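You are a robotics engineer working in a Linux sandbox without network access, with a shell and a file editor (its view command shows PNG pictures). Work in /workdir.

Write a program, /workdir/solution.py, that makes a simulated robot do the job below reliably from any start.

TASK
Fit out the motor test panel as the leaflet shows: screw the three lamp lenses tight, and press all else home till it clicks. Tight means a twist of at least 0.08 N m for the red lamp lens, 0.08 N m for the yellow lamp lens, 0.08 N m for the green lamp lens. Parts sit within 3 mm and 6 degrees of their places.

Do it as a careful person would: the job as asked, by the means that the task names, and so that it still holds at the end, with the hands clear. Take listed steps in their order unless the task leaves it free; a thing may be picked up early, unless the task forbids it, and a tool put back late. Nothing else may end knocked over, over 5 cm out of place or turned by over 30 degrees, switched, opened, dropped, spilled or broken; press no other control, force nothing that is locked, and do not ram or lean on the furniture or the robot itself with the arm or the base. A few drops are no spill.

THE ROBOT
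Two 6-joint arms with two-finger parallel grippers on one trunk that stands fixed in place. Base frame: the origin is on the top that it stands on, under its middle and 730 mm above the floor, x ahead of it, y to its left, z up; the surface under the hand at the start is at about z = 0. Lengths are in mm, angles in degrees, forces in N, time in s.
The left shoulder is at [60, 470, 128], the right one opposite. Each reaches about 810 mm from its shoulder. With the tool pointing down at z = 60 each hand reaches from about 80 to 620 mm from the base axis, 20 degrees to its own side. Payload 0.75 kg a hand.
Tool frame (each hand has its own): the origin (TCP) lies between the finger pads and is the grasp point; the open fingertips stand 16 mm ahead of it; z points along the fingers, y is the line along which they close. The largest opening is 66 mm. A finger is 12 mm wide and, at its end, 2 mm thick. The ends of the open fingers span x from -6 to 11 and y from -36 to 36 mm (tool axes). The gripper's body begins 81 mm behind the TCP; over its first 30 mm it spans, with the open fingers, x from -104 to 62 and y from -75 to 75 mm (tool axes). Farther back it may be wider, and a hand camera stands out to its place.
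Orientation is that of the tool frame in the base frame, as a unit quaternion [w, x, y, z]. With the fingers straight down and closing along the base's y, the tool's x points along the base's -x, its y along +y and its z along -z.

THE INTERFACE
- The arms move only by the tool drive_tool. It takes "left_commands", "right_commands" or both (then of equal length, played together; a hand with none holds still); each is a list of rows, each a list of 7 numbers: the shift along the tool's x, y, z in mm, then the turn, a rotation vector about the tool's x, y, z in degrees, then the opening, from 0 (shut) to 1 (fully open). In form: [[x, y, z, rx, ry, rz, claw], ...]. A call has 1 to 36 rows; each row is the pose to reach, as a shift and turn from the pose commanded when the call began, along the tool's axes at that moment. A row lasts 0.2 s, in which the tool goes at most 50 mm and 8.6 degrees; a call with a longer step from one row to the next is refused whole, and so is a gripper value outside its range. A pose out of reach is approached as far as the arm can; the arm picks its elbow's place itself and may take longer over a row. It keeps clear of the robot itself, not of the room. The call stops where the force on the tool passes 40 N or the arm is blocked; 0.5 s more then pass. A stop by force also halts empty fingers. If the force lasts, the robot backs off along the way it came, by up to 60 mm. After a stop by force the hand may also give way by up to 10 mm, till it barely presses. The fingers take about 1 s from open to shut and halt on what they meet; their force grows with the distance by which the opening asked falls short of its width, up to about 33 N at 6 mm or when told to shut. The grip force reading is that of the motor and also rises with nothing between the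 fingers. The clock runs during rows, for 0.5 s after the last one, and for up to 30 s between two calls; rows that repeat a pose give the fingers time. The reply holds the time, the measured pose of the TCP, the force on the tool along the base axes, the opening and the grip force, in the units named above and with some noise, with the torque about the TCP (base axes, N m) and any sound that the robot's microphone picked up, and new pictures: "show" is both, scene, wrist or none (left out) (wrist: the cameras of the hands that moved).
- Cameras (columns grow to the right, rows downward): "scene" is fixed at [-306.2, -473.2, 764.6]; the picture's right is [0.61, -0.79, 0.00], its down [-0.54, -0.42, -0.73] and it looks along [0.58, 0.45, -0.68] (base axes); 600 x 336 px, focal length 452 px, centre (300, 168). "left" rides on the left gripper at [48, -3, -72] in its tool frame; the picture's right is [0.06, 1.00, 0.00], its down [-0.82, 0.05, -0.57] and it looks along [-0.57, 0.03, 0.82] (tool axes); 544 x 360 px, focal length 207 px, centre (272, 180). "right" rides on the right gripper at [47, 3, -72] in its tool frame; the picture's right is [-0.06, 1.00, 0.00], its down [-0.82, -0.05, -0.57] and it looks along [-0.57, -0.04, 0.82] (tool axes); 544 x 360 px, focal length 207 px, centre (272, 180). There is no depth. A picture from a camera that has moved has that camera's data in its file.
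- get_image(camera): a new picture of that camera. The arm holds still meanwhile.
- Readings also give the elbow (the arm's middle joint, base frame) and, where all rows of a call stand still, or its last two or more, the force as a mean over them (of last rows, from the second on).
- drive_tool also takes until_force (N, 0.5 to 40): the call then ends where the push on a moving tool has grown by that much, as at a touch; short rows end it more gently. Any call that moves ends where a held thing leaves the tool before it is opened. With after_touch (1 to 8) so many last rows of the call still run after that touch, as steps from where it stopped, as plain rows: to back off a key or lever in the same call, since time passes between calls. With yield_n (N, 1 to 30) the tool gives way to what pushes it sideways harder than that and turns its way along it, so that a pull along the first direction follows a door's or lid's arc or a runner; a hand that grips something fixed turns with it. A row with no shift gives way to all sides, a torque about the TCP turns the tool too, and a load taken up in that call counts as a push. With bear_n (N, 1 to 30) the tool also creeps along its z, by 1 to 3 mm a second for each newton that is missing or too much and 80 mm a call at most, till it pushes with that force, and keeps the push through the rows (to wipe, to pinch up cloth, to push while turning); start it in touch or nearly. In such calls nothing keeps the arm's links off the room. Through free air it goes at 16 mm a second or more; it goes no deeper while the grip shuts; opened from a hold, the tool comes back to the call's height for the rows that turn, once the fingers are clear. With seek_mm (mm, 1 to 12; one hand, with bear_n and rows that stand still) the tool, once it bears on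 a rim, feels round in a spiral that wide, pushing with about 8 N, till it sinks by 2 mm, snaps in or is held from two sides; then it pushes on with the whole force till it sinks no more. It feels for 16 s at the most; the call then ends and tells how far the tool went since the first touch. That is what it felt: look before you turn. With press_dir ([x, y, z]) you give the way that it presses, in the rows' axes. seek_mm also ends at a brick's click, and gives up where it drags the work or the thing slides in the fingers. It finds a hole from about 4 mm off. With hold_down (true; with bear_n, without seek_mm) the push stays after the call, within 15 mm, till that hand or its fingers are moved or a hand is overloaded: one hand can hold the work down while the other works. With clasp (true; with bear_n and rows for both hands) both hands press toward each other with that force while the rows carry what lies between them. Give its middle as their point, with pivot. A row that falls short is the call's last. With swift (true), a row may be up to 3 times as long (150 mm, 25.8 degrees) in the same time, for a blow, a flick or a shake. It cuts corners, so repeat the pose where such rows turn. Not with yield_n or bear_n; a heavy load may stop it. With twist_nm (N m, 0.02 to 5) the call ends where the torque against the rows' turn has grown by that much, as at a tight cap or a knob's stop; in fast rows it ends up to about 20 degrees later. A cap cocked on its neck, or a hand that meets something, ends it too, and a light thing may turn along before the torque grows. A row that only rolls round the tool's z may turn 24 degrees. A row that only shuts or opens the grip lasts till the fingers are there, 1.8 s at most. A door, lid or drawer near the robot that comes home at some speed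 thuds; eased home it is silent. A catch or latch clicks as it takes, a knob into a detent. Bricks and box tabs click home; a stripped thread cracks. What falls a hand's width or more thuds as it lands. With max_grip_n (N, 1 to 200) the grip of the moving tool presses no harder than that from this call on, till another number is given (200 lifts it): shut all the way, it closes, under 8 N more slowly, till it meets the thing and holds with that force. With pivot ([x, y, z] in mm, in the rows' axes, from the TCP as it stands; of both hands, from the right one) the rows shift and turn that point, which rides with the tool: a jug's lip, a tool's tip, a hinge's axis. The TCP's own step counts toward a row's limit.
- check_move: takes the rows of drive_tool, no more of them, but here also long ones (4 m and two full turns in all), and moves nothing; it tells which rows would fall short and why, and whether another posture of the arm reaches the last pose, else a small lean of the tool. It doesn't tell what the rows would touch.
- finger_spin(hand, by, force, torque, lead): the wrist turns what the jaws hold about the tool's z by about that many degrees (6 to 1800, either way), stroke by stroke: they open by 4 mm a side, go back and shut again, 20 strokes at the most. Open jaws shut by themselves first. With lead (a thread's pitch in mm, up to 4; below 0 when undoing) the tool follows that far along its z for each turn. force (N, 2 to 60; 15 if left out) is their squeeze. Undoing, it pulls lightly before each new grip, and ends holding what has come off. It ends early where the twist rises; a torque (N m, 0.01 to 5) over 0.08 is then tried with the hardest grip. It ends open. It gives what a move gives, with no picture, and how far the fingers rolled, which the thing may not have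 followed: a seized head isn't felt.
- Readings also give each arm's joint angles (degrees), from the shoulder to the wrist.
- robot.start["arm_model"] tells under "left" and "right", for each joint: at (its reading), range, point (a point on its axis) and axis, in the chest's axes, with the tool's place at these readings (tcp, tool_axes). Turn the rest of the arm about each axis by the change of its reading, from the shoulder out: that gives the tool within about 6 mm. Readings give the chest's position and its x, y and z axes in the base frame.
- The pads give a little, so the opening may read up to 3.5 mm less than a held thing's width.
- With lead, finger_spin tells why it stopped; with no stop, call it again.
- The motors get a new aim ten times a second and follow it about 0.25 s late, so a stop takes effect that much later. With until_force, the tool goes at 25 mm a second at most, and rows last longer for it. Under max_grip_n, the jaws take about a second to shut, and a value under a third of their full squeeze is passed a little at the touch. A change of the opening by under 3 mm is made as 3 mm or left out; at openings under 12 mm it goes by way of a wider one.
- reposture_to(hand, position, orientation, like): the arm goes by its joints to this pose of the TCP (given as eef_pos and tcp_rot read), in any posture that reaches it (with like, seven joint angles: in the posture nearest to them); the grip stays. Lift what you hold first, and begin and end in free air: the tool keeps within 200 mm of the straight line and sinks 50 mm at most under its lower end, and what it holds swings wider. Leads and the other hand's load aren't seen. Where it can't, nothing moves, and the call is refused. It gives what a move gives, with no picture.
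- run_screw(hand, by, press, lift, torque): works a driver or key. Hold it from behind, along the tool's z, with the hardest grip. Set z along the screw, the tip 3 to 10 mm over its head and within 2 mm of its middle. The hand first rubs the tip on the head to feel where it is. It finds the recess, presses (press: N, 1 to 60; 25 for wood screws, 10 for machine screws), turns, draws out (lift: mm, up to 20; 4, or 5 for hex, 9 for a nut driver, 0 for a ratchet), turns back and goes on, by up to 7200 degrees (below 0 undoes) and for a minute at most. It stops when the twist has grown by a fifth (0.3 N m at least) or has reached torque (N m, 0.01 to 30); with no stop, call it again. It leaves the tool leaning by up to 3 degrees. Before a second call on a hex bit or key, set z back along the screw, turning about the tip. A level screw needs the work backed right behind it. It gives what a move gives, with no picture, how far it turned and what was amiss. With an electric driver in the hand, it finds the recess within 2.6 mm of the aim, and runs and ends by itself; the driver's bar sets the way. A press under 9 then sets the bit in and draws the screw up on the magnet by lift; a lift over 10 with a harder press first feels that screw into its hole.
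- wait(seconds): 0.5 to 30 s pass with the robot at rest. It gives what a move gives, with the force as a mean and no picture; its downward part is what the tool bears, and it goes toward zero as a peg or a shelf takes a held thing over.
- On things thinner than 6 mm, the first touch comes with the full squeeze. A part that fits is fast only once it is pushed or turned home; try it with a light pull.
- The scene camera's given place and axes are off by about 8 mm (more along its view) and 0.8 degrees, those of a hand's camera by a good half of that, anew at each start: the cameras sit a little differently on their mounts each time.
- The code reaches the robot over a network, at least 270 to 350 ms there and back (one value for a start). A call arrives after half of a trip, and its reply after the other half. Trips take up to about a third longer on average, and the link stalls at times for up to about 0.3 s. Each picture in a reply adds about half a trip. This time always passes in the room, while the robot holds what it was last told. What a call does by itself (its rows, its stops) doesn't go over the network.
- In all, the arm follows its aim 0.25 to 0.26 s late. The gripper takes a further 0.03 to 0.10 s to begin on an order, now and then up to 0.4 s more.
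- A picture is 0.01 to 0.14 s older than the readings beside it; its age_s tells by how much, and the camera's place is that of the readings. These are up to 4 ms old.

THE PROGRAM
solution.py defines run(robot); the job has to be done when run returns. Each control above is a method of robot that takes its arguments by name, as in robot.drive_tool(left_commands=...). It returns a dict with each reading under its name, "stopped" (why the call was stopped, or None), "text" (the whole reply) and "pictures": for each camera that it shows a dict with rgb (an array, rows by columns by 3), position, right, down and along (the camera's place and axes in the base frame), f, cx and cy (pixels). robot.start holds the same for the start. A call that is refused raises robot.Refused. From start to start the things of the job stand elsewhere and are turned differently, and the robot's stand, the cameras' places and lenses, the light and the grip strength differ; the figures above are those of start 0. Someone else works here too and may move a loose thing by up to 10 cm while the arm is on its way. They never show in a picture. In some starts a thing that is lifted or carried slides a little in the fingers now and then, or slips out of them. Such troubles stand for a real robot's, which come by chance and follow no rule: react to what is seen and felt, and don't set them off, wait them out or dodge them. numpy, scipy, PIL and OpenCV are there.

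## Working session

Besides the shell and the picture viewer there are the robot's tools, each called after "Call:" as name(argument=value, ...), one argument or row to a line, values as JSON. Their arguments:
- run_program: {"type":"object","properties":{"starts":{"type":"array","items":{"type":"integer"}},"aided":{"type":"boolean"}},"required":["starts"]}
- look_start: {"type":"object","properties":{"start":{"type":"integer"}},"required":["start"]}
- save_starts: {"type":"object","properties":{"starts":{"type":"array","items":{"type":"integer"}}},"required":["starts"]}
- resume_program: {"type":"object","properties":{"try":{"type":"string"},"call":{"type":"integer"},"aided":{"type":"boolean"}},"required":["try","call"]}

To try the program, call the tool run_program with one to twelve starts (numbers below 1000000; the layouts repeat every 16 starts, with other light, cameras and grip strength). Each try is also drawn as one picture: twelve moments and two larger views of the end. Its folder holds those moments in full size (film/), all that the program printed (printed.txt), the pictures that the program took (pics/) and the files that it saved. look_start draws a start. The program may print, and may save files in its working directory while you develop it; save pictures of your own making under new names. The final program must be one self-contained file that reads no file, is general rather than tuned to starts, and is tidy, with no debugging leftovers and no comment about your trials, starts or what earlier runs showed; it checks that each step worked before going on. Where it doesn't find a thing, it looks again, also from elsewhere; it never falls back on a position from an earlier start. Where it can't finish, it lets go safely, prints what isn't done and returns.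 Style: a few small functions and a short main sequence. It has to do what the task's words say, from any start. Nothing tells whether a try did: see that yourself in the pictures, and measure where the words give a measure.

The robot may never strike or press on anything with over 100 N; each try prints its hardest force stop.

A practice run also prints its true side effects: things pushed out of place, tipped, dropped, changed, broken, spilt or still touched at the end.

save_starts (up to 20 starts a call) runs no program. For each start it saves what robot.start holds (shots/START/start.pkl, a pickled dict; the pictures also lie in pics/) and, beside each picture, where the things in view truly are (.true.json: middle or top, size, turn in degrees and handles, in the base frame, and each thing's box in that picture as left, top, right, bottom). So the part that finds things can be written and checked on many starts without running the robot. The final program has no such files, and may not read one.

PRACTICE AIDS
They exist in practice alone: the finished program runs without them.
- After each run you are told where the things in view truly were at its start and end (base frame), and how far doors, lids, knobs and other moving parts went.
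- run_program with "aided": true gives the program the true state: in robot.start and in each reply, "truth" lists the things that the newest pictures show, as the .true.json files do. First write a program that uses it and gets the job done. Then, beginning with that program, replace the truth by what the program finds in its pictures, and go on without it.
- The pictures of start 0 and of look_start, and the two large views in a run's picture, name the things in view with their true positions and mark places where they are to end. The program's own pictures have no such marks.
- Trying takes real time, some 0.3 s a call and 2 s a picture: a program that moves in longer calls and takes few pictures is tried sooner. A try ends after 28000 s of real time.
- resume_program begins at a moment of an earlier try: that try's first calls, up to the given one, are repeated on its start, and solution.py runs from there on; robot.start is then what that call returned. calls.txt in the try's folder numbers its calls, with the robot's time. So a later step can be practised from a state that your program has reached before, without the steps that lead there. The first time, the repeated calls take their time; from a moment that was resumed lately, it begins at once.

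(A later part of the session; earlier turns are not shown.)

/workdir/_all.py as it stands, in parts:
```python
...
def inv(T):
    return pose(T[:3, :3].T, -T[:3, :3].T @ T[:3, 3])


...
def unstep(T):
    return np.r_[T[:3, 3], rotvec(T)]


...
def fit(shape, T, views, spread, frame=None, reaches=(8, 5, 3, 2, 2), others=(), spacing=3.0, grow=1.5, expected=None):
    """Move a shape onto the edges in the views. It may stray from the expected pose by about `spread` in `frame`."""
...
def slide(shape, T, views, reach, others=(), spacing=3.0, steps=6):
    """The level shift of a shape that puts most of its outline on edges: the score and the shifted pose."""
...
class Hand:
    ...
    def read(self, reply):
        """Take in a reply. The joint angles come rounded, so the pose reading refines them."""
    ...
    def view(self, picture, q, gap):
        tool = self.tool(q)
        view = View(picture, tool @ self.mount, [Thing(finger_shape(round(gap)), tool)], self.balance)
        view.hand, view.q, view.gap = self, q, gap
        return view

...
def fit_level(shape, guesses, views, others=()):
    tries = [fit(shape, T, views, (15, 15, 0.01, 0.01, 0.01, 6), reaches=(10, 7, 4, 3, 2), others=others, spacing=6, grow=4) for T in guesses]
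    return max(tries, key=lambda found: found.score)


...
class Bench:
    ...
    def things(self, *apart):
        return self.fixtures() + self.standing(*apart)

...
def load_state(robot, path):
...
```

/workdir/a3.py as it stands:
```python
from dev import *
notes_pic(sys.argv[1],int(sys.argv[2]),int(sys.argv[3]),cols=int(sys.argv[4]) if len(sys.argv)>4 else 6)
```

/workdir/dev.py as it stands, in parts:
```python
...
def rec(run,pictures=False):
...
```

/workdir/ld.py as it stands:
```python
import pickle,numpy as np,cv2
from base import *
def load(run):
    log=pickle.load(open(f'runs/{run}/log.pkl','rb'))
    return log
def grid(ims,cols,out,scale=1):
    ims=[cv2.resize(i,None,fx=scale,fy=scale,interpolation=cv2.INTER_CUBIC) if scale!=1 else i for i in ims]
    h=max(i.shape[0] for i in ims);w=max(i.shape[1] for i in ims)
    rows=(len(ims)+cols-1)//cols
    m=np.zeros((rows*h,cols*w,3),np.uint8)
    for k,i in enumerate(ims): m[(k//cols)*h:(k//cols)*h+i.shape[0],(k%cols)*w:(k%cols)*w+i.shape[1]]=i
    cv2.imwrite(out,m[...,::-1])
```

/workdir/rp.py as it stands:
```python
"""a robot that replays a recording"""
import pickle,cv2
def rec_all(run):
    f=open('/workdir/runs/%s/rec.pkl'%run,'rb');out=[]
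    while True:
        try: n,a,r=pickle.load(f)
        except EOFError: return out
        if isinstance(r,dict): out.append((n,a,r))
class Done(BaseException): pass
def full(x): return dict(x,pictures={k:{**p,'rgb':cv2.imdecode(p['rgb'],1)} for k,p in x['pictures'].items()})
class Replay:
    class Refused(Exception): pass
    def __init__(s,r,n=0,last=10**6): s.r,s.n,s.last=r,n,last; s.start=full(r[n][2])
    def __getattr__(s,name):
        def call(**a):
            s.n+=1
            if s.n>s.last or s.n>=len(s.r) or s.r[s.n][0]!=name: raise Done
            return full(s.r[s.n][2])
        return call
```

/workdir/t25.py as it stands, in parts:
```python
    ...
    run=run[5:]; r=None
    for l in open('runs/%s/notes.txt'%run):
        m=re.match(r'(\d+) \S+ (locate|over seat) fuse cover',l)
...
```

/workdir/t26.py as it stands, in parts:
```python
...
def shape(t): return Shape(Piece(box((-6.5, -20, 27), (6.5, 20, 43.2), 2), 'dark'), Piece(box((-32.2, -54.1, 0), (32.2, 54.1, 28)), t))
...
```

```bash
cd /workdir; cat a10.py; python - <<'E'
from rp import *
r=rec_all('016_start105')
t=r[-1][2]['truth']
for k in (t if isinstance(t,list) else t.items()): print(str(k)[:400])
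E
for r in 96 97 98 100 101 102 103 104 105; do echo == $r; grep "over seat" runs/016_start$r/notes.txt | tail -9 | grep "capac\|relay\|timer" | cut -c1-150; done
```

```text
from dev import *
import glob
PL={'black capacitor':[(72,105)],'white capacitor':[(72,45)],'orange relay':[(72,-35)],'blue timer':[(72,-100)],'fuse cover':[(0,74)],'fuse':FUSE_PLACES,'link':LINK_PLACES,'red lamp':[(-72,75)],'yellow lamp':[(-72,0)],'green lamp':[(-72,-75)]}
for run in sorted(sum([glob.glob('runs/%s*'%a) for a in sys.argv[1:]],[])):
    r=rec(run[5:]); last={}
    for n,a,x in r:
        for t in x.get('truth') or []: last[t['name']]=t
    if run==sorted(glob.glob('runs/%s*'%sys.argv[1]))[0] and 0: print(list(last))
    p=[t for k,t in last.items() if 'panel' in k][0]
    s=''
    for k,t in last.items():
        key=next((q for q in PL if q in k),None)
        if not key or 'board' in k or 'holder' in k: continue
        d=np.array(t['centre'][:2])-p['centre'][:2]
        off=min(np.linalg.norm(d-q) for q in np.array(PL[key]))
        tilt=t.get('tilt',0); tilt=abs(90-tilt) if key=='fuse' else tilt
        s+=' %s:%.0f/%.0f/%d'%(key[:3],off,t['centre'][2],tilt)
    print(run[5:],p['yaw'],s)
{'name': 'cartridge fuse', 'centre': [280.0, 24.0, 48.0], 'size': [14.0, 51.0, 14.0], 'yaw': -90.0, 'tilt': 2, 'foot_top_z': [41.0, 55.0]}
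{'name': 'cartridge fuse', 'centre': [280.0, 60.0, 48.0], 'size': [14.0, 51.0, 14.0], 'yaw': -90.0, 'tilt': 24, 'foot_top_z': [39.0, 58.0]}
{'name': 'cartridge fuse', 'centre': [280.0, -12.0, 48.0], 'size': [14.0, 51.0, 14.0], 'yaw': -90.0, 'tilt': 7, 'foot_top_z': [40.0, 57.0]}
{'name': 'fuse cover', 'centre': [280.0, 24.0, 54.0], 'size': [109.0, 65.0, 43.0], 'yaw': 90.0, 'tilt': 0, 'foot_top_z': [32.0, 75.0]}
{'name': 'black capacitor', 'centre': [352.0, 55.0, 62.0], 'size': [36.0, 36.0, 60.0], 'yaw': 51.0, 'tilt': 1, 'foot_top_z': [32.0, 92.0]}
{'name': 'white capacitor', 'centre': [352.0, -5.0, 58.0], 'size': [30.0, 30.0, 52.0], 'yaw': -161.0, 'tilt': 0, 'foot_top_z': [32.0, 84.0]}
{'name': 'link plug', 'centre': [280.0, -85.0, 49.0], 'size': [13.0, 32.0, 29.0], 'yaw': -90.0, 'tilt': 0, 'foot_top_z': [34.0, 63.0]}
{'name': 'link plug', 'centre': [280.0, -155.0, 49.0], 'size': [13.0, 32.0, 29.0], 'yaw': -90.0, 'tilt': 0, 'foot_top_z': [34.0, 63.0]}
{'name': 'link plug', 'centre': [280.0, -120.0, 49.0], 'size': [13.0, 32.0, 29.0], 'yaw': -90.0, 'tilt': 0, 'foot_top_z': [34.0, 63.0]}
{'name': 'orange relay', 'centre': [352.0, -85.0, 61.0], 'size': [34.0, 34.0, 54.0], 'yaw': -90.0, 'tilt': 0, 'foot_top_z': [34.0, 88.0]}
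{'name': 'blue timer', 'centre': [352.0, -150.0, 63.0], 'size': [34.0, 34.0, 57.0], 'yaw': -90.0, 'tilt': 1, 'foot_top_z': [34.0, 92.0]}
{'name': 'red lamp lens', 'centre': [208.0, 25.0, 50.0], 'size': [27.0, 27.0, 25.0], 'yaw': -123.0, 'tilt': 0, 'foot_top_z': [37.0, 62.0]}
{'name': 'yellow lamp lens', 'centre': [208.0, -50.0, 50.0], 'size': [27.0, 27.0, 25.0], 'yaw': -8.0, 'tilt': 0, 'foot_top_z': [37.0, 62.0]}
{'name': 'green lamp lens', 'centre': [208.0, -125.0, 50.0], 'size': [27.0, 27.0, 25.0], 'yaw': 153.0, 'tilt': 0, 'foot_top_z': [37.0, 62.0]}
{'name': 'relay board', 'centre': [295.0, -338.0, 10.0], 'size': [230.0, 220.0, 20.0], 'yaw': -94.0, 'tilt': 0, 'foot_top_z': [0.0, 20.0]}
{'name': 'fuse board', 'centre': [276.0, 262.0, 12.0], 'size': [230.0, 220.0, 23.0], 'yaw': -88.0, 'tilt': 0, 'foot_top_z': [0.0, 23.0]}
== 96
628 1542s over seat black capacitor 0.80 315 [-1.01 0.23 -0.14] 1.27
630 1548s over seat white capacitor 0.71 151 [0.22 -0.5 -0.52] 0.74
633 1560s over seat orange relay 0.71 372 [-0.05 -0.28 1.34] 0.29
635 1567s over seat blue timer 0.72 377 [0.51 0.06 1.39] 0.98
== 97
570 1350s over seat black capacitor 0.76 331 [-0.46 -0.69 0.67] 3.67
589 1392s over seat black capacitor 0.76 332 [-0.43 -1.82 -0.44] 1.20
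591 1397s over seat white capacitor 0.75 168 [0.08 -1.14 -0.31] 0.54
596 1413s over seat orange relay 0.71 387 [-0.32 -1.08 0.58] 1.51
598 1419s over seat blue timer 0.72 445 [-0.2 -1.13 1.65] 0.73
== 98
559 1366s over seat black capacitor 0.75 336 [-0.73 0.5 0.38] 0.83
561 1370s over seat white capacitor 0.75 172 [-0.33 0.38 -0.53] 0.21
564 1382s over seat orange relay 0.64 318 [0.19 0.13 1.06] 0.12
566 1387s over seat blue timer 0.74 341 [-0.91 0.11 0.46] 0.99
== 100
535 1285s over seat black capacitor 0.72 332 [-0.22 0.9 0.13] 1.99
539 1295s over seat white capacitor 0.72 176 [0.62 0.09 -0.86] 0.47
542 1308s over seat orange relay 0.64 397 [-0.38 -0.29 1.66] 2.08
544 1313s over seat blue timer 0.79 397 [-0.99 -0.25 0.83] 0.82
== 101
489 1186s over seat black capacitor 0.73 313 [-0.01 -1.71 0.22] 3.47
491 1191s over seat white capacitor 0.76 162 [-0.2 -0.04 -0.26] 0.38
493 1197s over seat orange relay 0.59 353 [-0.61 -0.19 1.12] 2.10
496 1208s over seat blue timer 0.76 422 [-1.25 -0.62 0.92] 1.41
== 102
550 1335s over seat black capacitor 0.78 341 [-0.64 -0.11 0.64] 0.48
552 1340s over seat white capacitor 0.81 168 [0.41 -0.95 -0.01] 1.01
555 1353s over seat orange relay 0.68 315 [0.15 0.27 0.88] 1.28
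557 1359s over seat blue timer 0.85 385 [-0.06 -0.17 0.5 ] 0.55
== 103
507 1211s over seat black capacitor 0.72 335 [-1.11 0.08 0.68] 3.19
510 1223s over seat white capacitor 0.74 180 [-0.32 0.16 -0.35] 0.67
512 1228s over seat orange relay 0.75 396 [-0.91 0.17 0.88] 0.51
514 1234s over seat blue timer 0.86 404 [-0.7 0.14 0.17] 0.34
== 104
535 1239s over seat black capacitor 0.74 347 [-0.51 0.84 1.03] 3.21
537 1244s over seat white capacitor 0.72 159 [-0.28 -0.94 -0.52] 1.72
540 1256s over seat orange relay 0.75 217 [0.69 0.49 -0.07] 1.25
542 1262s over seat blue timer 0.80 343 [-0.82 -0.18 -0.44] 1.22
== 105
555 1371s over seat black capacitor 0.77 351 [0.19 0.25 0.16] 0.49
558 1382s over seat white capacitor 0.77 197 [0.24 -0.24 -0.27] 0.34
560 1388s over seat orange relay 0.68 361 [1.81 0.25 1.05] 3.85
574 1417s over seat orange relay 0.72 292 [0.11 0.07 0.24] 0.80
576 1422s over seat blue timer 0.70 465 [-0.41 -0.21 0.9 ] 1.05
```

```bash
cd /workdir; f(){ awk -v a=$2 -v b=$3 '$1>=a && $1<=b' runs/016_start$1/notes.txt | grep -v " find \| tinted " | cut -c1-230; }; f 98 205 232; echo; f 105 200 215; echo ...; f 105 246 258; echo ...; f 105 286 320; echo ...; f 105 462 492
```

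```text
205 576s shut 12.70 13.50 [0.03 0.5 0.2 0.04 0.07 0.16] [-2.8 2. 0.6]
206 578s in hand 0.78 0.78 85 0.77 85 [0.37 0.02 0.25 -0.25 0.58 -0.35] [0.44 0.03 0.12 -0.24 0.58 -0.43]
206 578s deliver 0.07 True [284.57 126.47 60.45] 4.28 29.50
207 584s in hand 0.62 0.47 85 0.50 112 [0.01 -0.08 0. -0.43 -0.02 -0.07] [3.74 -0.3 -3.99 0.21 -3.98 0.63]
207 584s panel 0.97 350 [-0.03 -0.06 0.09]
208 587s above [-0.52 0.41 12.73 0.05 0.03 -0.01] [-1.7 1.3 -1.7]
210 591s feel 0 [-0.69 0.25 6.33 -0.07 0.11 0.05] [1.8 -3.8 7.8]
211 596s feel 1.50 [-0.97 0.19 2.85 0.13 0.49 0.11] [5. -9.8 7.1]
212 597s > drive_tool heard: snap
212 597s push 10 [-0.99 0.13 1.35 -0.01 0.26 0.1 ] [4.9 -8.2 13.4]
215 603s HOME fuse
217 608s locate fuse 0.65 275 [190.43 396.33 7.16] 89.57 [-0.05 0.16 0.25]
217 608s take 6.55 left [186.8 379.29 15.12] 40.43 13.50 20.50
218 615s > drive_tool left hand out of reach, approached as far as the arm can: row 22 (row 22: the arm would meet the robot's body; short by 14.0 mm and 0.0 degrees)
218 615s TROUBLE the left hand was stopped: a pose is out of reach
224 626s locate fuse 0.66 280 [190.58 396.47 7.07] 88.99 [0.15 0.14 -0.1 ]
224 626s take 7.33 left [186.63 378.69 19.41] 41.01 13.50 20.50
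225 634s > drive_tool left hand out of reach, approached as far as the arm can: row 27 (row 27: the arm would meet the robot's body; short by 8.0 mm and 0.0 degrees)
225 634s TROUBLE the left hand was stopped: a pose is out of reach
231 646s locate fuse 0.57 284 [190.48 395.9 7.16] 90.10 [-0.1 -0.57 0.03]
231 646s take 6.34 left [189.15 375.84 18.3 ] 24.73 13.50 20.50

200 570s > drive_tool heard: snap
200 570s push 10 [-0.56 -0.17 -1.08 -0.04 -0.17 -0.12] [4.7 -13. 12.7]
203 576s HOME fuse cover
205 584s locate link plug 0.82 179 [220.81 -487.09 11.81] 88.78 [1.13 -0.78 0.45]
205 584s take 3.99 right [233.06 -497.85 24.49] 46.96 31.50 38.50
206 590s last look 0.89 112 [0.41 0.37 -0.22]
208 594s at grip [0.39 -0.98 0.19 -0.04 -0.04 0.08] [-3.5 1.6 -2.3]
209 596s shut 0.00 31.50 [-2.02 -1.96 4.45 0.45 0.25 0.38] [-3.6 -3.4 13. ]
209 596s TROUBLE the grip on the link plug missed
...
247 699s HOME link plug
249 707s locate link plug 0.47 157 [347.31 -215.01 10.97] 24.51 [1.26 17.96 -2.61]
249 707s take 1.36 right [352.89 -211.46 31.47] 18.02 13.00 29.00
250 713s last look 0.51 67 [1.37 1.62 0.61]
252 717s at grip [-0.4 -0.14 0.3 0.11 0.05 -0.07] [-5.4 -3.6 -2.2]
253 719s shut 18.90 13.00 [-0.22 -0.26 0.1 -0.08 -0.14 -0.02] [3.4 1. 0.1]
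253 719s TROUBLE the grip on the link plug missed
...
286 797s > drive_tool heard: snap
286 797s push 18 [-0.09 -0.75 0.79 -0.73 -0.65 -0.5 ] [-1.1 2.7 24.3]
289 803s HOME link plug
291 810s locate link plug 0.36 128 [237.68 -475.37 6.19] 76.97 [16.45 11.35 -5.39]
291 810s TROUBLE the link plug is not where it was
295 822s locate link plug 0.94 94 [231.72 -468.02 7.33] 88.83 [0.29 -0.15 0.32]
295 822s take inf left [244.83 -472.66 4.62] 88.83 31.50 31.50
295 822s DRAG
299 834s drag [-0. -20. 0.] [0.28 -0.23 -0. -0.03 -0.34 -0.01] [-0.6 0.2 11.4]
300 837s drag [-0. -20. 0.] [-0.3 -17.87 0.09 0.12 -0.6 -0.09] [-5.6 4.8 10. ]
301 839s drag [-0. -20. 0.] [-0.76 -19.77 0.54 0.13 -0.39 -0.17] [-9. 1.7 -1.2]
304 845s locate link plug 0.89 160 [231.06 -487.67 6.81] 90.67 [0.1 0.12 -0.52]
304 845s take inf left [244.02 -492.45 3.75] 90.67 31.50 31.50
304 845s DRAG
308 857s drag [10. -17.32 0. ] [0.61 -0.14 0.27 -0.08 -0.26 0.02] [-0.2 -0.2 13.4]
309 859s drag [10. -17.32 0. ] [8.61 -14.27 0.24 0.14 -0.32 -0.17] [-10.6 6.9 12. ]
310 861s drag [10. -17.32 0. ] [9.24 -16.15 0.69 -0.11 -0.32 -0.03] [-8. 3. 0.4]
313 868s locate link plug 0.83 182 [240.73 -503.97 6.59] 87.57 [0.43 -0.15 -0.31]
313 868s take 1.63 right [256.51 -509.64 16.64] 37.57 31.50 47.50
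314 873s last look 0.87 85 [-0.01 0.06 0.05]
316 877s at grip [0.41 -0.26 -0.33 0.01 -0.02 0.02] [-0.2 0. 0.3]
317 878s shut 30.80 31.50 [0.43 -0.26 -0.33 0.03 -0.03 -0.04] [-0.2 0.1 0.8]
318 881s in hand 0.92 0.91 78 0.94 77 [0.08 0.33 0.08 0.95 0.12 0.12] [0.05 0.3 0.16 0.89 0.12 0.11]
318 881s deliver 0.81 True [285.58 -164.52 66.25] 50.55 47.50
319 886s in hand 0.85 0.80 78 0.82 78 [-0.24 -0.11 -0.03 -0.28 0.8 0.04] [-0.41 -0.16 0.07 -0.29 0.95 0.03]
319 886s panel 0.82 250 [0.15 -0.23 0.03]
320 889s above [0.27 -0.2 13.13 -0.09 -0.17 -0.01] [1. 1.1 -1.1]
...
464 1184s panel 0.48 167 [-0.02 -0.06 0.04]
465 1186s from above 0.87 216 0.54 [285.91 -50.37 -0.07 0.04 -0.19 0.05] [285.39 -50.55 0. 0. 0. -0.01]
466 1189s over seat yellow lamp lens 0.92 83 [-0.45 0.44 0.11] 2.13
466 1189s HOME yellow lamp lens
468 1195s locate green lamp lens 0.35 74 [335.74 -383.79 13.04] 90.99 [0.21 13.86 -9.05]
468 1195s TROUBLE the green lamp lens is not where it was
472 1203s locate green lamp lens 0.90 79 [334.91 -381.13 20.75] 1.93 [-0.08 -0.22 -1.82]
472 1203s take 0.02 right [336.84 -379.6 29.47] 1.93 27 43.00
473 1207s last look 0.92 45 [-0.22 -0.29 -0.17]
475 1210s TROUBLE the fingers met something on their way to the green lamp lens
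480 1220s locate green lamp lens 0.94 81 [335.67 -380.64 20.57] 6.58 [0.98 0.78 -1.37]
480 1220s take 0.04 right [336.94 -379.35 30.58] 6.58 27 43.00
481 1224s last look 0.89 47 [-0.34 -0.65 -1.03]
483 1228s TROUBLE the fingers met something on their way to the green lamp lens
488 1238s locate green lamp lens 0.92 81 [336.39 -380.27 20.25] 5.81 [1.06 1.01 -1.76]
488 1238s take 0.07 right [337.44 -378.56 30.39] 5.81 27 43.00
489 1241s last look 0.91 44 [-0.32 -0.67 -1.02]
492 1246s at grip [-0.18 0.89 0.12 -0.12 -0.13 -0.27] [0.2 0.6 -1.2]
```

```bash
cd /workdir; cat > a13.py <<'E'
from dev import *
for run in sys.argv[1:]:
    r=rec(run); last={}; s=''
    for i,(n,a,x) in enumerate(r):
        for t in x.get('truth') or []:
            if 'board' in t['name'] or 'leaflet' in t['name']:
                c=(*t['centre'][:2],t['yaw'])
                if t['name'] not in last or np.abs(np.subtract(c,last[t['name']])).max()>1.5:
                    last[t['name']]=c; s+=' | %d %s %.0f,%.0f,%.0f'%(i,t['name'][:5],*c)
    print(run,s)
    print('     ',[l for l in open('runs/%s/notes.txt'%run) if ' survey ' in l][0].replace('array','').replace(', -0. ','').replace(', 0. ','').strip())
E
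python a13.py $(ls runs | grep "^01[56]")
```

```text
015_start80  | 0 relay 285,-245,-90 | 2 test  570,65,-93 | 3 fuse  285,345,-90
      30 88s survey [] [([282.28, 52.33, 0.35]), ([574.16, 69.89, -2.38]), ([286.6 , 347.66, 0.33]), ([289.6 , -242.98, 0.41])]
015_start84  | 0 relay 322,-249,-99 | 2 fuse  335,345,-90 | 18 test  597,-27,-88
      30 93s survey [] [([325.27, 53.66, 0.46]), ([594.82, -21.28, 3.06]), ([327.88, 349.64, 0.56]), ([320.83, -245.66, -8.63])]
015_start88  | 0 relay 335,-245,-90 | 0 fuse  320,351,-86 | 4 test  602,-51,-88
      30 91s survey [] [([325.98, 50.49, 0.23]), ([600.15, -50.18, 2.85]), ([315.46, 352.31, 4.58]), ([332.2 , -244.66, 0.18])]
015_start89  | 0 relay 291,-358,-90 | 0 fuse  276,262,-88 | 2 test  556,-63,-95 | 203 relay 290,-356,-91
      30 89s survey [] [([285.59, -50.45, -0.03]), ([562.77, -64.19, -4.88]), ([282.69, 261.82, 1.77]), ([297.32, -358.71, 0.2 ])]
015_start90  | 0 relay 335,-145,-90 | 2 test  586,212,-90 | 9 fuse  315,457,-86
      30 92s survey [] [([330.14, 151.44, 0.27]), ([586.91, 215.26, 0.49]), ([314.26, 458.32, 4.09]), ([336.85, -144.12, 0.35])]
015_start91  | 0 relay 335,-245,-90 | 0 fuse  329,341,-93 | 0 test  615,-30,-92
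      30 92s survey [] [([331.09, 50.03, -0.11]), ([618.13, -28.85, -2.52]), ([331.5 , 341.35, -3.51]), ([336.09, -245.01, -0.11])]
015_start92  | 0 relay 335,-295,-90 | 5 test  616,-89,-86 | 10 fuse  335,295,-90
      30 92s survey [] [([332.22, 3.81, 0.15]), ([620.45, -84.77, 4.71]), ([335.96, 298.86, 0.03]), ([338.6 , -291.72, 0.1 ])]
015_start93  | 0 relay 280,-250,-93 | 9 fuse  285,345,-90 | 15 test  566,60,-92
      30 89s survey [] [([278.13, 51.08, 0.22]), ([565.2 , 62.11, -2.23]), ([282.62, 346.23, 0.22]), ([279.19, -249.81, -2.76])]
015_start94  | 0 relay 335,-195,-90 | 0 fuse  347,393,-91 | 4 test  627,23,-89
      30 90s survey [] [([334.64, 103.46, 0.27]), ([634.23, 27.76, 1.31]), ([350.53, 395.95, -0.66]), ([341.49, -192.61, 0.29])]
015_start95  | 0 relay 335,-295,-90 | 3 fuse  335,303,-90 | 9 test  611,-91,-86
      30 90s survey [] [([333.15, 4.39, 0.63]), ([617.62, -83.95, 5.03]), ([336.1 , 307.57, 1.25]), ([341.7 , -290.82, 0.68])]
016_start100  | 0 relay 322,-249,-99 | 2 fuse  335,345,-90 | 2 test  597,-27,-88
      31 93s survey ['red lamp lens'] [([325.06, 54.26, 0.64]), ([594.74, -20.48, 3.16]), ([327.17, 349.44, 0.67]), ([320.7 , -245.04, -8.49])]
016_start101  | 0 relay 285,-195,-90 | 2 test  577,-7,-91 | 5 fuse  285,395,-90
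      30 92s survey [] [([279.35, 102.77, 0.27]), ([579.45, -2.61, -0.44]), ([283. , 397.88, 0.44]), ([286.66, -192.43, 0.3 ])]
016_start102  | 0 relay 285,-295,-90 | 2 fuse  317,299,-87 | 2 test  563,49,-87 | 296 relay 283,-295,-91
      30 92s survey [] [([276.03, 0.95, 0.23]), ([560.73, 51.19, 3.73]), ([312.59, 300.2 , 3.1 ]), ([282.73, -294.21, 0.29])]
016_start103  | 0 fuse  335,295,-90 | 0 relay 330,-297,-94 | 9 test  583,-105,-91
      30 93s survey [] [([326.42, -6.9 , -0.6 ]), ([580.18, -116.16, -0.95]), ([334.8 , 288.58, -0.56]), ([324.1 , -304.16, -4.09])]
016_start104  | 0 relay 335,-245,-90 | 0 fuse  320,351,-86 | 4 test  602,-50,-88
      30 89s survey [] [([325.85, 50.7 , 0.21]), ([599.75, -49.64, 2.85]), ([315.47, 352.36, 4.66]), ([332.32, -244.6 , 0.27])]
016_start105  | 0 test  556,-63,-95 | 2 relay 291,-358,-90 | 2 fuse  276,262,-88 | 209 relay 293,-345,-92 | 212 relay 294,-337,-94
      30 90s survey [] [([285.21, -50.43]), ([561.93, -64.26, -4.79]), ([282.26, 261.74, 1.7 ]), ([296.6 , -358.37, 0.23])]
016_start96  | 0 relay 285,-245,-90 | 2 test  570,65,-93 | 3 fuse  285,345,-90
      30 92s survey [] [([281.98, 52.44, 0.22]), ([573.76, 69.57, -2.54]), ([286.67, 347.59, 0.19]), ([288.91, -242.58, 0.42])]
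016_start97  | 0 test  570,-36,-90 | 0 relay 285,-295,-90 | 2 fuse  289,296,-92
      30 91s survey [] [([280.64, -4.72, -0.62]), ([572.07, -43.88, -1.06]), ([293.16, 290.86, -3.13]), ([283.1 , -300.21, -0.49])]
016_start98  | 0 relay 285,-245,-90 | 2 test  565,80,-86 | 6 fuse  318,350,-88 | 71 relay 282,-245,-91
      30 89s survey [] [([281.65, 51.63, 0.36]), ([568.17, 84.1 , 4.88]), ([318.22, 352.58, 2.32]), ([289.55, -243.33, 0.52])]
016_start99  | 0 relay 341,-309,-84 | 2 fuse  358,304,-89 | 20 test  622,66,-90 | 69 fuse  359,302,-89 | 734 fuse  361,301,-89 | 942 fuse  362,299,-88 | 986 fuse  370,295,-90
      30 91s survey ['fuse'] [([328.1 , -1.71, 0.01]), ([625.18, 65.93, -0.46]), ([357.35, 302.79, 1.06]), ([339.63, -311.31, 6.13])]
```

```bash
cd /workdir; python a3.py 016_start105 205 206 6; cp v/a.png v/b1.png; python a3.py 016_start105 249 250 6; cp v/a.png v/b2.png; python a3.py 016_start105 468 473 6; cp v/a.png v/b3.png; python - <<'E'
import cv2,numpy as np
ims=[cv2.imread('/workdir/v/b%d.png'%k) for k in (1,2,3)]
w=max(i.shape[1] for i in ims)
cv2.imwrite('/workdir/v/a.png',np.vstack([np.pad(i,((0,0),(0,w-i.shape[1]),(0,0))) for i in ims]))
E
```

```text
(no output)
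```

View /workdir/v/a.png

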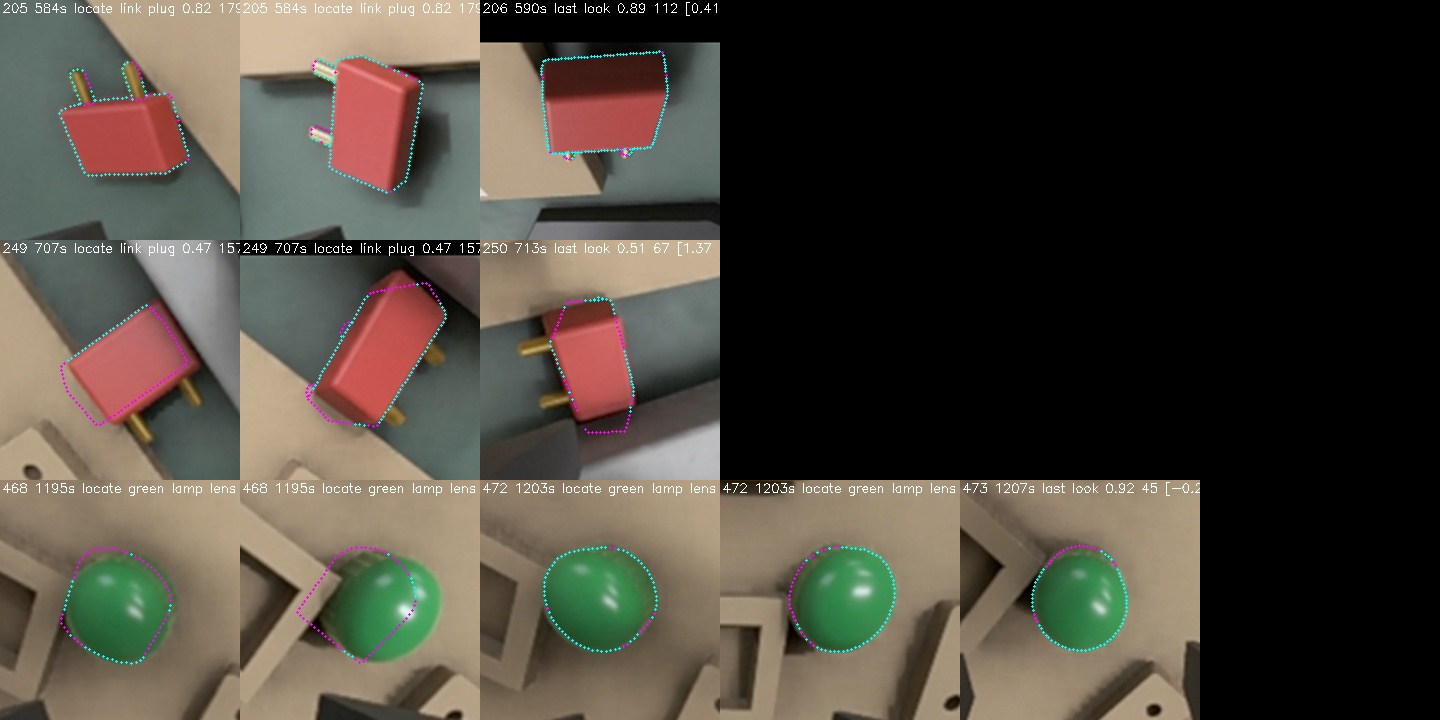

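```bash
cd /workdir; cat > t32.py <<'E'
from dev import *
for run in sys.argv[1:]:
    r=rec(run,True)
    calls=[int(l.split()[0]) for l in open('runs/%s/notes.txt'%run) if ' locate ' in l]
    fs=sorted(glob.glob('/workdir/runs/%s/state_*.pkl'%run),key=lambda f:int(f.split('_')[-1][:-4]))
    for c in calls:
        f=[f for f in fs if int(f.split('_')[-1][:-4])<=c][-1]
        B=load_state(None,f); vs=[]
        i=c
        while len(vs)<2:
            x=r[i][2]; i-=1
            for h in B.hands:
                if h.name in x['pictures']:
                    h.read(x); vs.append(h.view(x['pictures'][h.name],h.q,h.gap))
        s=''
        for side,b in B.boards.items():
            others=[t for t in B.things() if t is not b]
            t0=time.time()
            stay=fit(b.shape,b.T,vs,[.01]*6,reaches=[2],others=others,spacing=6,grow=4)
            if stay.count<30: continue
            fd=fit_level(b.shape,[b.T,slide(b.shape,b.T,vs,24,others,spacing=9)[1]],vs,others)
            s+=' | %2d stay %.2f new %.2f %3d %s %.2fs'%(side,stay.match,fd.match,fd.count,unstep(inv(b.T)@fd.T)[[0,1,5]],time.time()-t0)
        print(run,c,s,flush=True)
E
python t32.py 016_start105 016_start98 016_start96
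```

```text
016_start105 32  |  1 stay 0.77 new 0.81 139 [ 0.26 -0.52  0.22] 0.13s
016_start105 37  |  1 stay 0.81 new 0.84 131 [-0.25 -0.17  0.02] 0.14s
016_start105 55  |  1 stay 0.58 new 0.88 186 [-0.87 -0.86  0.32] 0.13s
016_start105 80  |  1 stay 0.73 new 0.89  45 [-0.65 -0.5   0.4 ] 0.09s
016_start105 96  | -1 stay 0.68 new 0.81  93 [-0.71  0.34 -0.2 ] 0.15s
016_start105 117  | -1 stay 0.15 new 0.83 105 [-1.44  0.76 -0.35] 0.15s
016_start105 137  |  1 stay 0.71 new 0.76 251 [0.4  0.46 0.03] 0.14s
016_start105 154  |  1 stay 0.82 new 0.82 133 [-0.27 -0.05  0.03] 0.11s
016_start105 172  |  1 stay 0.70 new 0.81 224 [-0.82 -0.62  0.02] 0.13s
016_start105 190  |  1 stay 0.65 new 0.89  55 [-0.44 -0.64  0.08] 0.10s
016_start105 205  | -1 stay 0.60 new 0.86 123 [-1.28  0.18 -0.34] 0.11s
016_start105 216  | -1 stay 0.18 new 0.81 227 [ 2.58 20.6  -4.  ] 0.14s
016_start105 231  |  1 stay 0.74 new 0.82  33 [0.09 3.99 0.19] 0.12s | -1 stay 0.03 new 0.03  75 [-0.05 -2.34 -1.27] 0.10s
016_start105 249  | -1 stay 0.04 new 0.77 185 [ 2.88 19.45 -4.41] 0.19s
016_start105 259  |  1 stay 0.47 new 0.82  39 [-1.33 11.39  0.13] 0.13s | -1 stay 0.08 new 0.68 142 [ 4.11 19.68 -4.35] 0.12s
016_start105 273  | -1 stay 0.10 new 0.86 128 [ 3.07 19.71 -4.22] 0.13s
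016_start105 291  | -1 stay 0.00 new 0.43 141 [10.9  19.41 -4.44] 0.10s
016_start105 295  | -1 stay 0.07 new 0.90 124 [ 2.07 20.01 -4.32] 0.12s
016_start105 304  | -1 stay 0.07 new 0.92 119 [ 2.08 19.8  -4.47] 0.14s
016_start105 313  | -1 stay 0.00 new 0.99  17 [-20.09  21.71  -4.45] 0.10s
016_start105 329  | -1 stay 0.13 new 0.88 219 [ 2.97 20.12 -4.41] 0.15s
016_start105 396  | -1 stay 0.11 new 0.90 248 [ 2.92 19.43 -4.44] 0.15s
016_start105 468  | -1 stay 0.10 new 0.91 161 [ 2.65 19.91 -4.41] 0.13s
016_start105 472  | -1 stay 0.06 new 0.85 215 [ 2.22 19.7  -4.3 ] 0.13s
016_start105 480  | -1 stay 0.14 new 0.52 167 [ 1.9   7.16 -4.43] 0.13s
016_start105 488  | -1 stay 0.14 new 0.85 244 [ 3.86 20.53 -4.24] 0.15s
016_start98 32  |  1 stay 0.63 new 0.93  90 [-1.08  0.43  0.13] 0.08s
016_start98 48  |  1 stay 0.59 new 0.90  65 [-1.09  0.15 -0.04] 0.08s
016_start98 66  | -1 stay 0.69 new 0.89  63 [-1.44 -0.05 -0.05] 0.10s
016_start98 88  | -1 stay 0.52 new 0.84 267 [-2.64  0.75 -0.82] 0.15s
016_start98 102  | -1 stay 0.02 new 0.54 106 [-3.49  1.04 -0.74] 0.08s
016_start98 112  | -1 stay 0.27 new 0.79 220 [-2.56  0.28 -0.95] 0.15s
016_start98 121  | -1 stay 0.38 new 0.84 285 [-2.55  0.35 -0.82] 0.15s
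016_start98 130  | -1 stay 0.34 new 0.77 283 [-2.98  0.06 -0.68] 0.17s
016_start98 144  | -1 stay 0.63 new 0.92  48 [-4.13  0.93 -0.51] 0.12s
016_start98 166  |  1 stay 0.46 new 0.92  95 [-1.45  0.21  0.02] 0.09s
016_start98 187  |  1 stay 0.78 new 0.86 213 [-0.34 -0.69 -0.1 ] 0.11s
016_start98 201  |  1 stay 0.63 new 0.77 111 [ 0.54  1.63 -0.06] 0.10s
016_start98 217  |  1 stay 0.68 new 0.79 262 [-0.73 -0.24  0.01] 0.11s
016_start98 224  |  1 stay 0.61 new 0.75 208 [-0.89 -0.3  -0.15] 0.11s
016_start98 231  |  1 stay 0.49 new 0.63 171 [-0.09 -0.57  0.3 ] 0.10s
016_start98 246 
016_start98 266  |  1 stay 0.68 new 0.97 100 [-1.2  -0.27  0.14] 0.08s
016_start98 283  | -1 stay 0.46 new 0.86 112 [-3.9   0.66 -0.79] 0.11s
016_start98 299  | -1 stay 0.16 new 0.73  68 [-3.86  0.33 -0.89] 0.11s
016_start98 317  | -1 stay 0.24 new 0.71 363 [-2.95 -0.5  -0.87] 0.16s
016_start98 334  | -1 stay 0.02 new 0.58 240 [-3.63  0.16 -0.91] 0.12s
016_start98 351  | -1 stay 0.27 new 0.73 258 [-3.13  0.17 -0.86] 0.13s
016_start98 419  | -1 stay 0.26 new 0.75 170 [-3.83 -0.16 -0.89] 0.12s
016_start98 483  | -1 stay 0.40 new 0.81 231 [-2.8   0.68 -0.63] 0.14s
016_start96 32  |  1 stay 0.81 new 0.96  69 [-0.7   0.05  0.12] 0.08s
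016_start96 55  |  1 stay 0.73 new 0.82 194 [-0.28 -1.05 -0.12] 0.12s
016_start96 74  | -1 stay 0.71 new 0.79 213 [ 0.55 -0.15 -0.12] 0.19s
016_start96 89  | -1 stay 0.57 new 0.86 140 [-0.75  1.54  0.4 ] 0.13s
016_start96 129  | -1 stay 0.72 new 0.76 103 [-0.49  0.02  0.07] 0.11s
016_start96 145 
016_start96 169  |  1 stay 0.68 new 0.76 104 [-0.52 -0.23 -0.01] 0.08s | -1 stay 0.22 new 0.50 115 [1.88 9.63 0.61] 0.13s
016_start96 189  |  1 stay 0.68 new 0.83  85 [-1.56  0.32  0.44] 0.08s
016_start96 212  |  1 stay 0.50 new 0.61 256 [-1.11 -0.54 -0.1 ] 0.09s
016_start96 238  |  1 stay 0.90 new 0.95  82 [-0.41  0.25 -0.04] 0.06s | -1 stay 0.65 new 0.53  65 [ 3.01 13.39 -2.16] 0.12s
016_start96 258  |  1 stay 0.68 new 0.99  59 [-0.88 -0.22 -0.04] 0.07s
016_start96 278  | -1 stay 0.77 new 0.83 355 [ 0.5  -0.46 -0.15] 0.19s
016_start96 296  | -1 stay 0.64 new 0.68 338 [-0.36  0.02 -0.24] 0.18s
016_start96 312  | -1 stay 0.55 new 0.62 187 [ 1.01 -0.18 -0.19] 0.15s
016_start96 331  | -1 stay 0.75 new 0.82 268 [ 0.09  0.5  -0.23] 0.18s
016_start96 346  | -1 stay 0.62 new 0.70 114 [-0.28  0.51  0.08] 0.14s
016_start96 365  | -1 stay 0.65 new 0.73 311 [-0.59 -0.25 -0.08] 0.16s
016_start96 437  | -1 stay 0.68 new 0.79 200 [-0.95 -0.37 -0.14] 0.12s
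016_start96 452  | -1 stay 0.54 new 0.64 193 [ 0.88  0.42 -0.17] 0.11s
016_start96 478  |  1 stay 0.67 new 0.78  63 [-0.66  1.    0.14] 0.08s | -1 stay 0.59 new 0.91  68 [-0.56 -1.18 -0.2 ] 0.08s
016_start96 552  | -1 stay 0.76 new 0.80 239 [-0.02  0.15 -0.2 ] 0.14s
```

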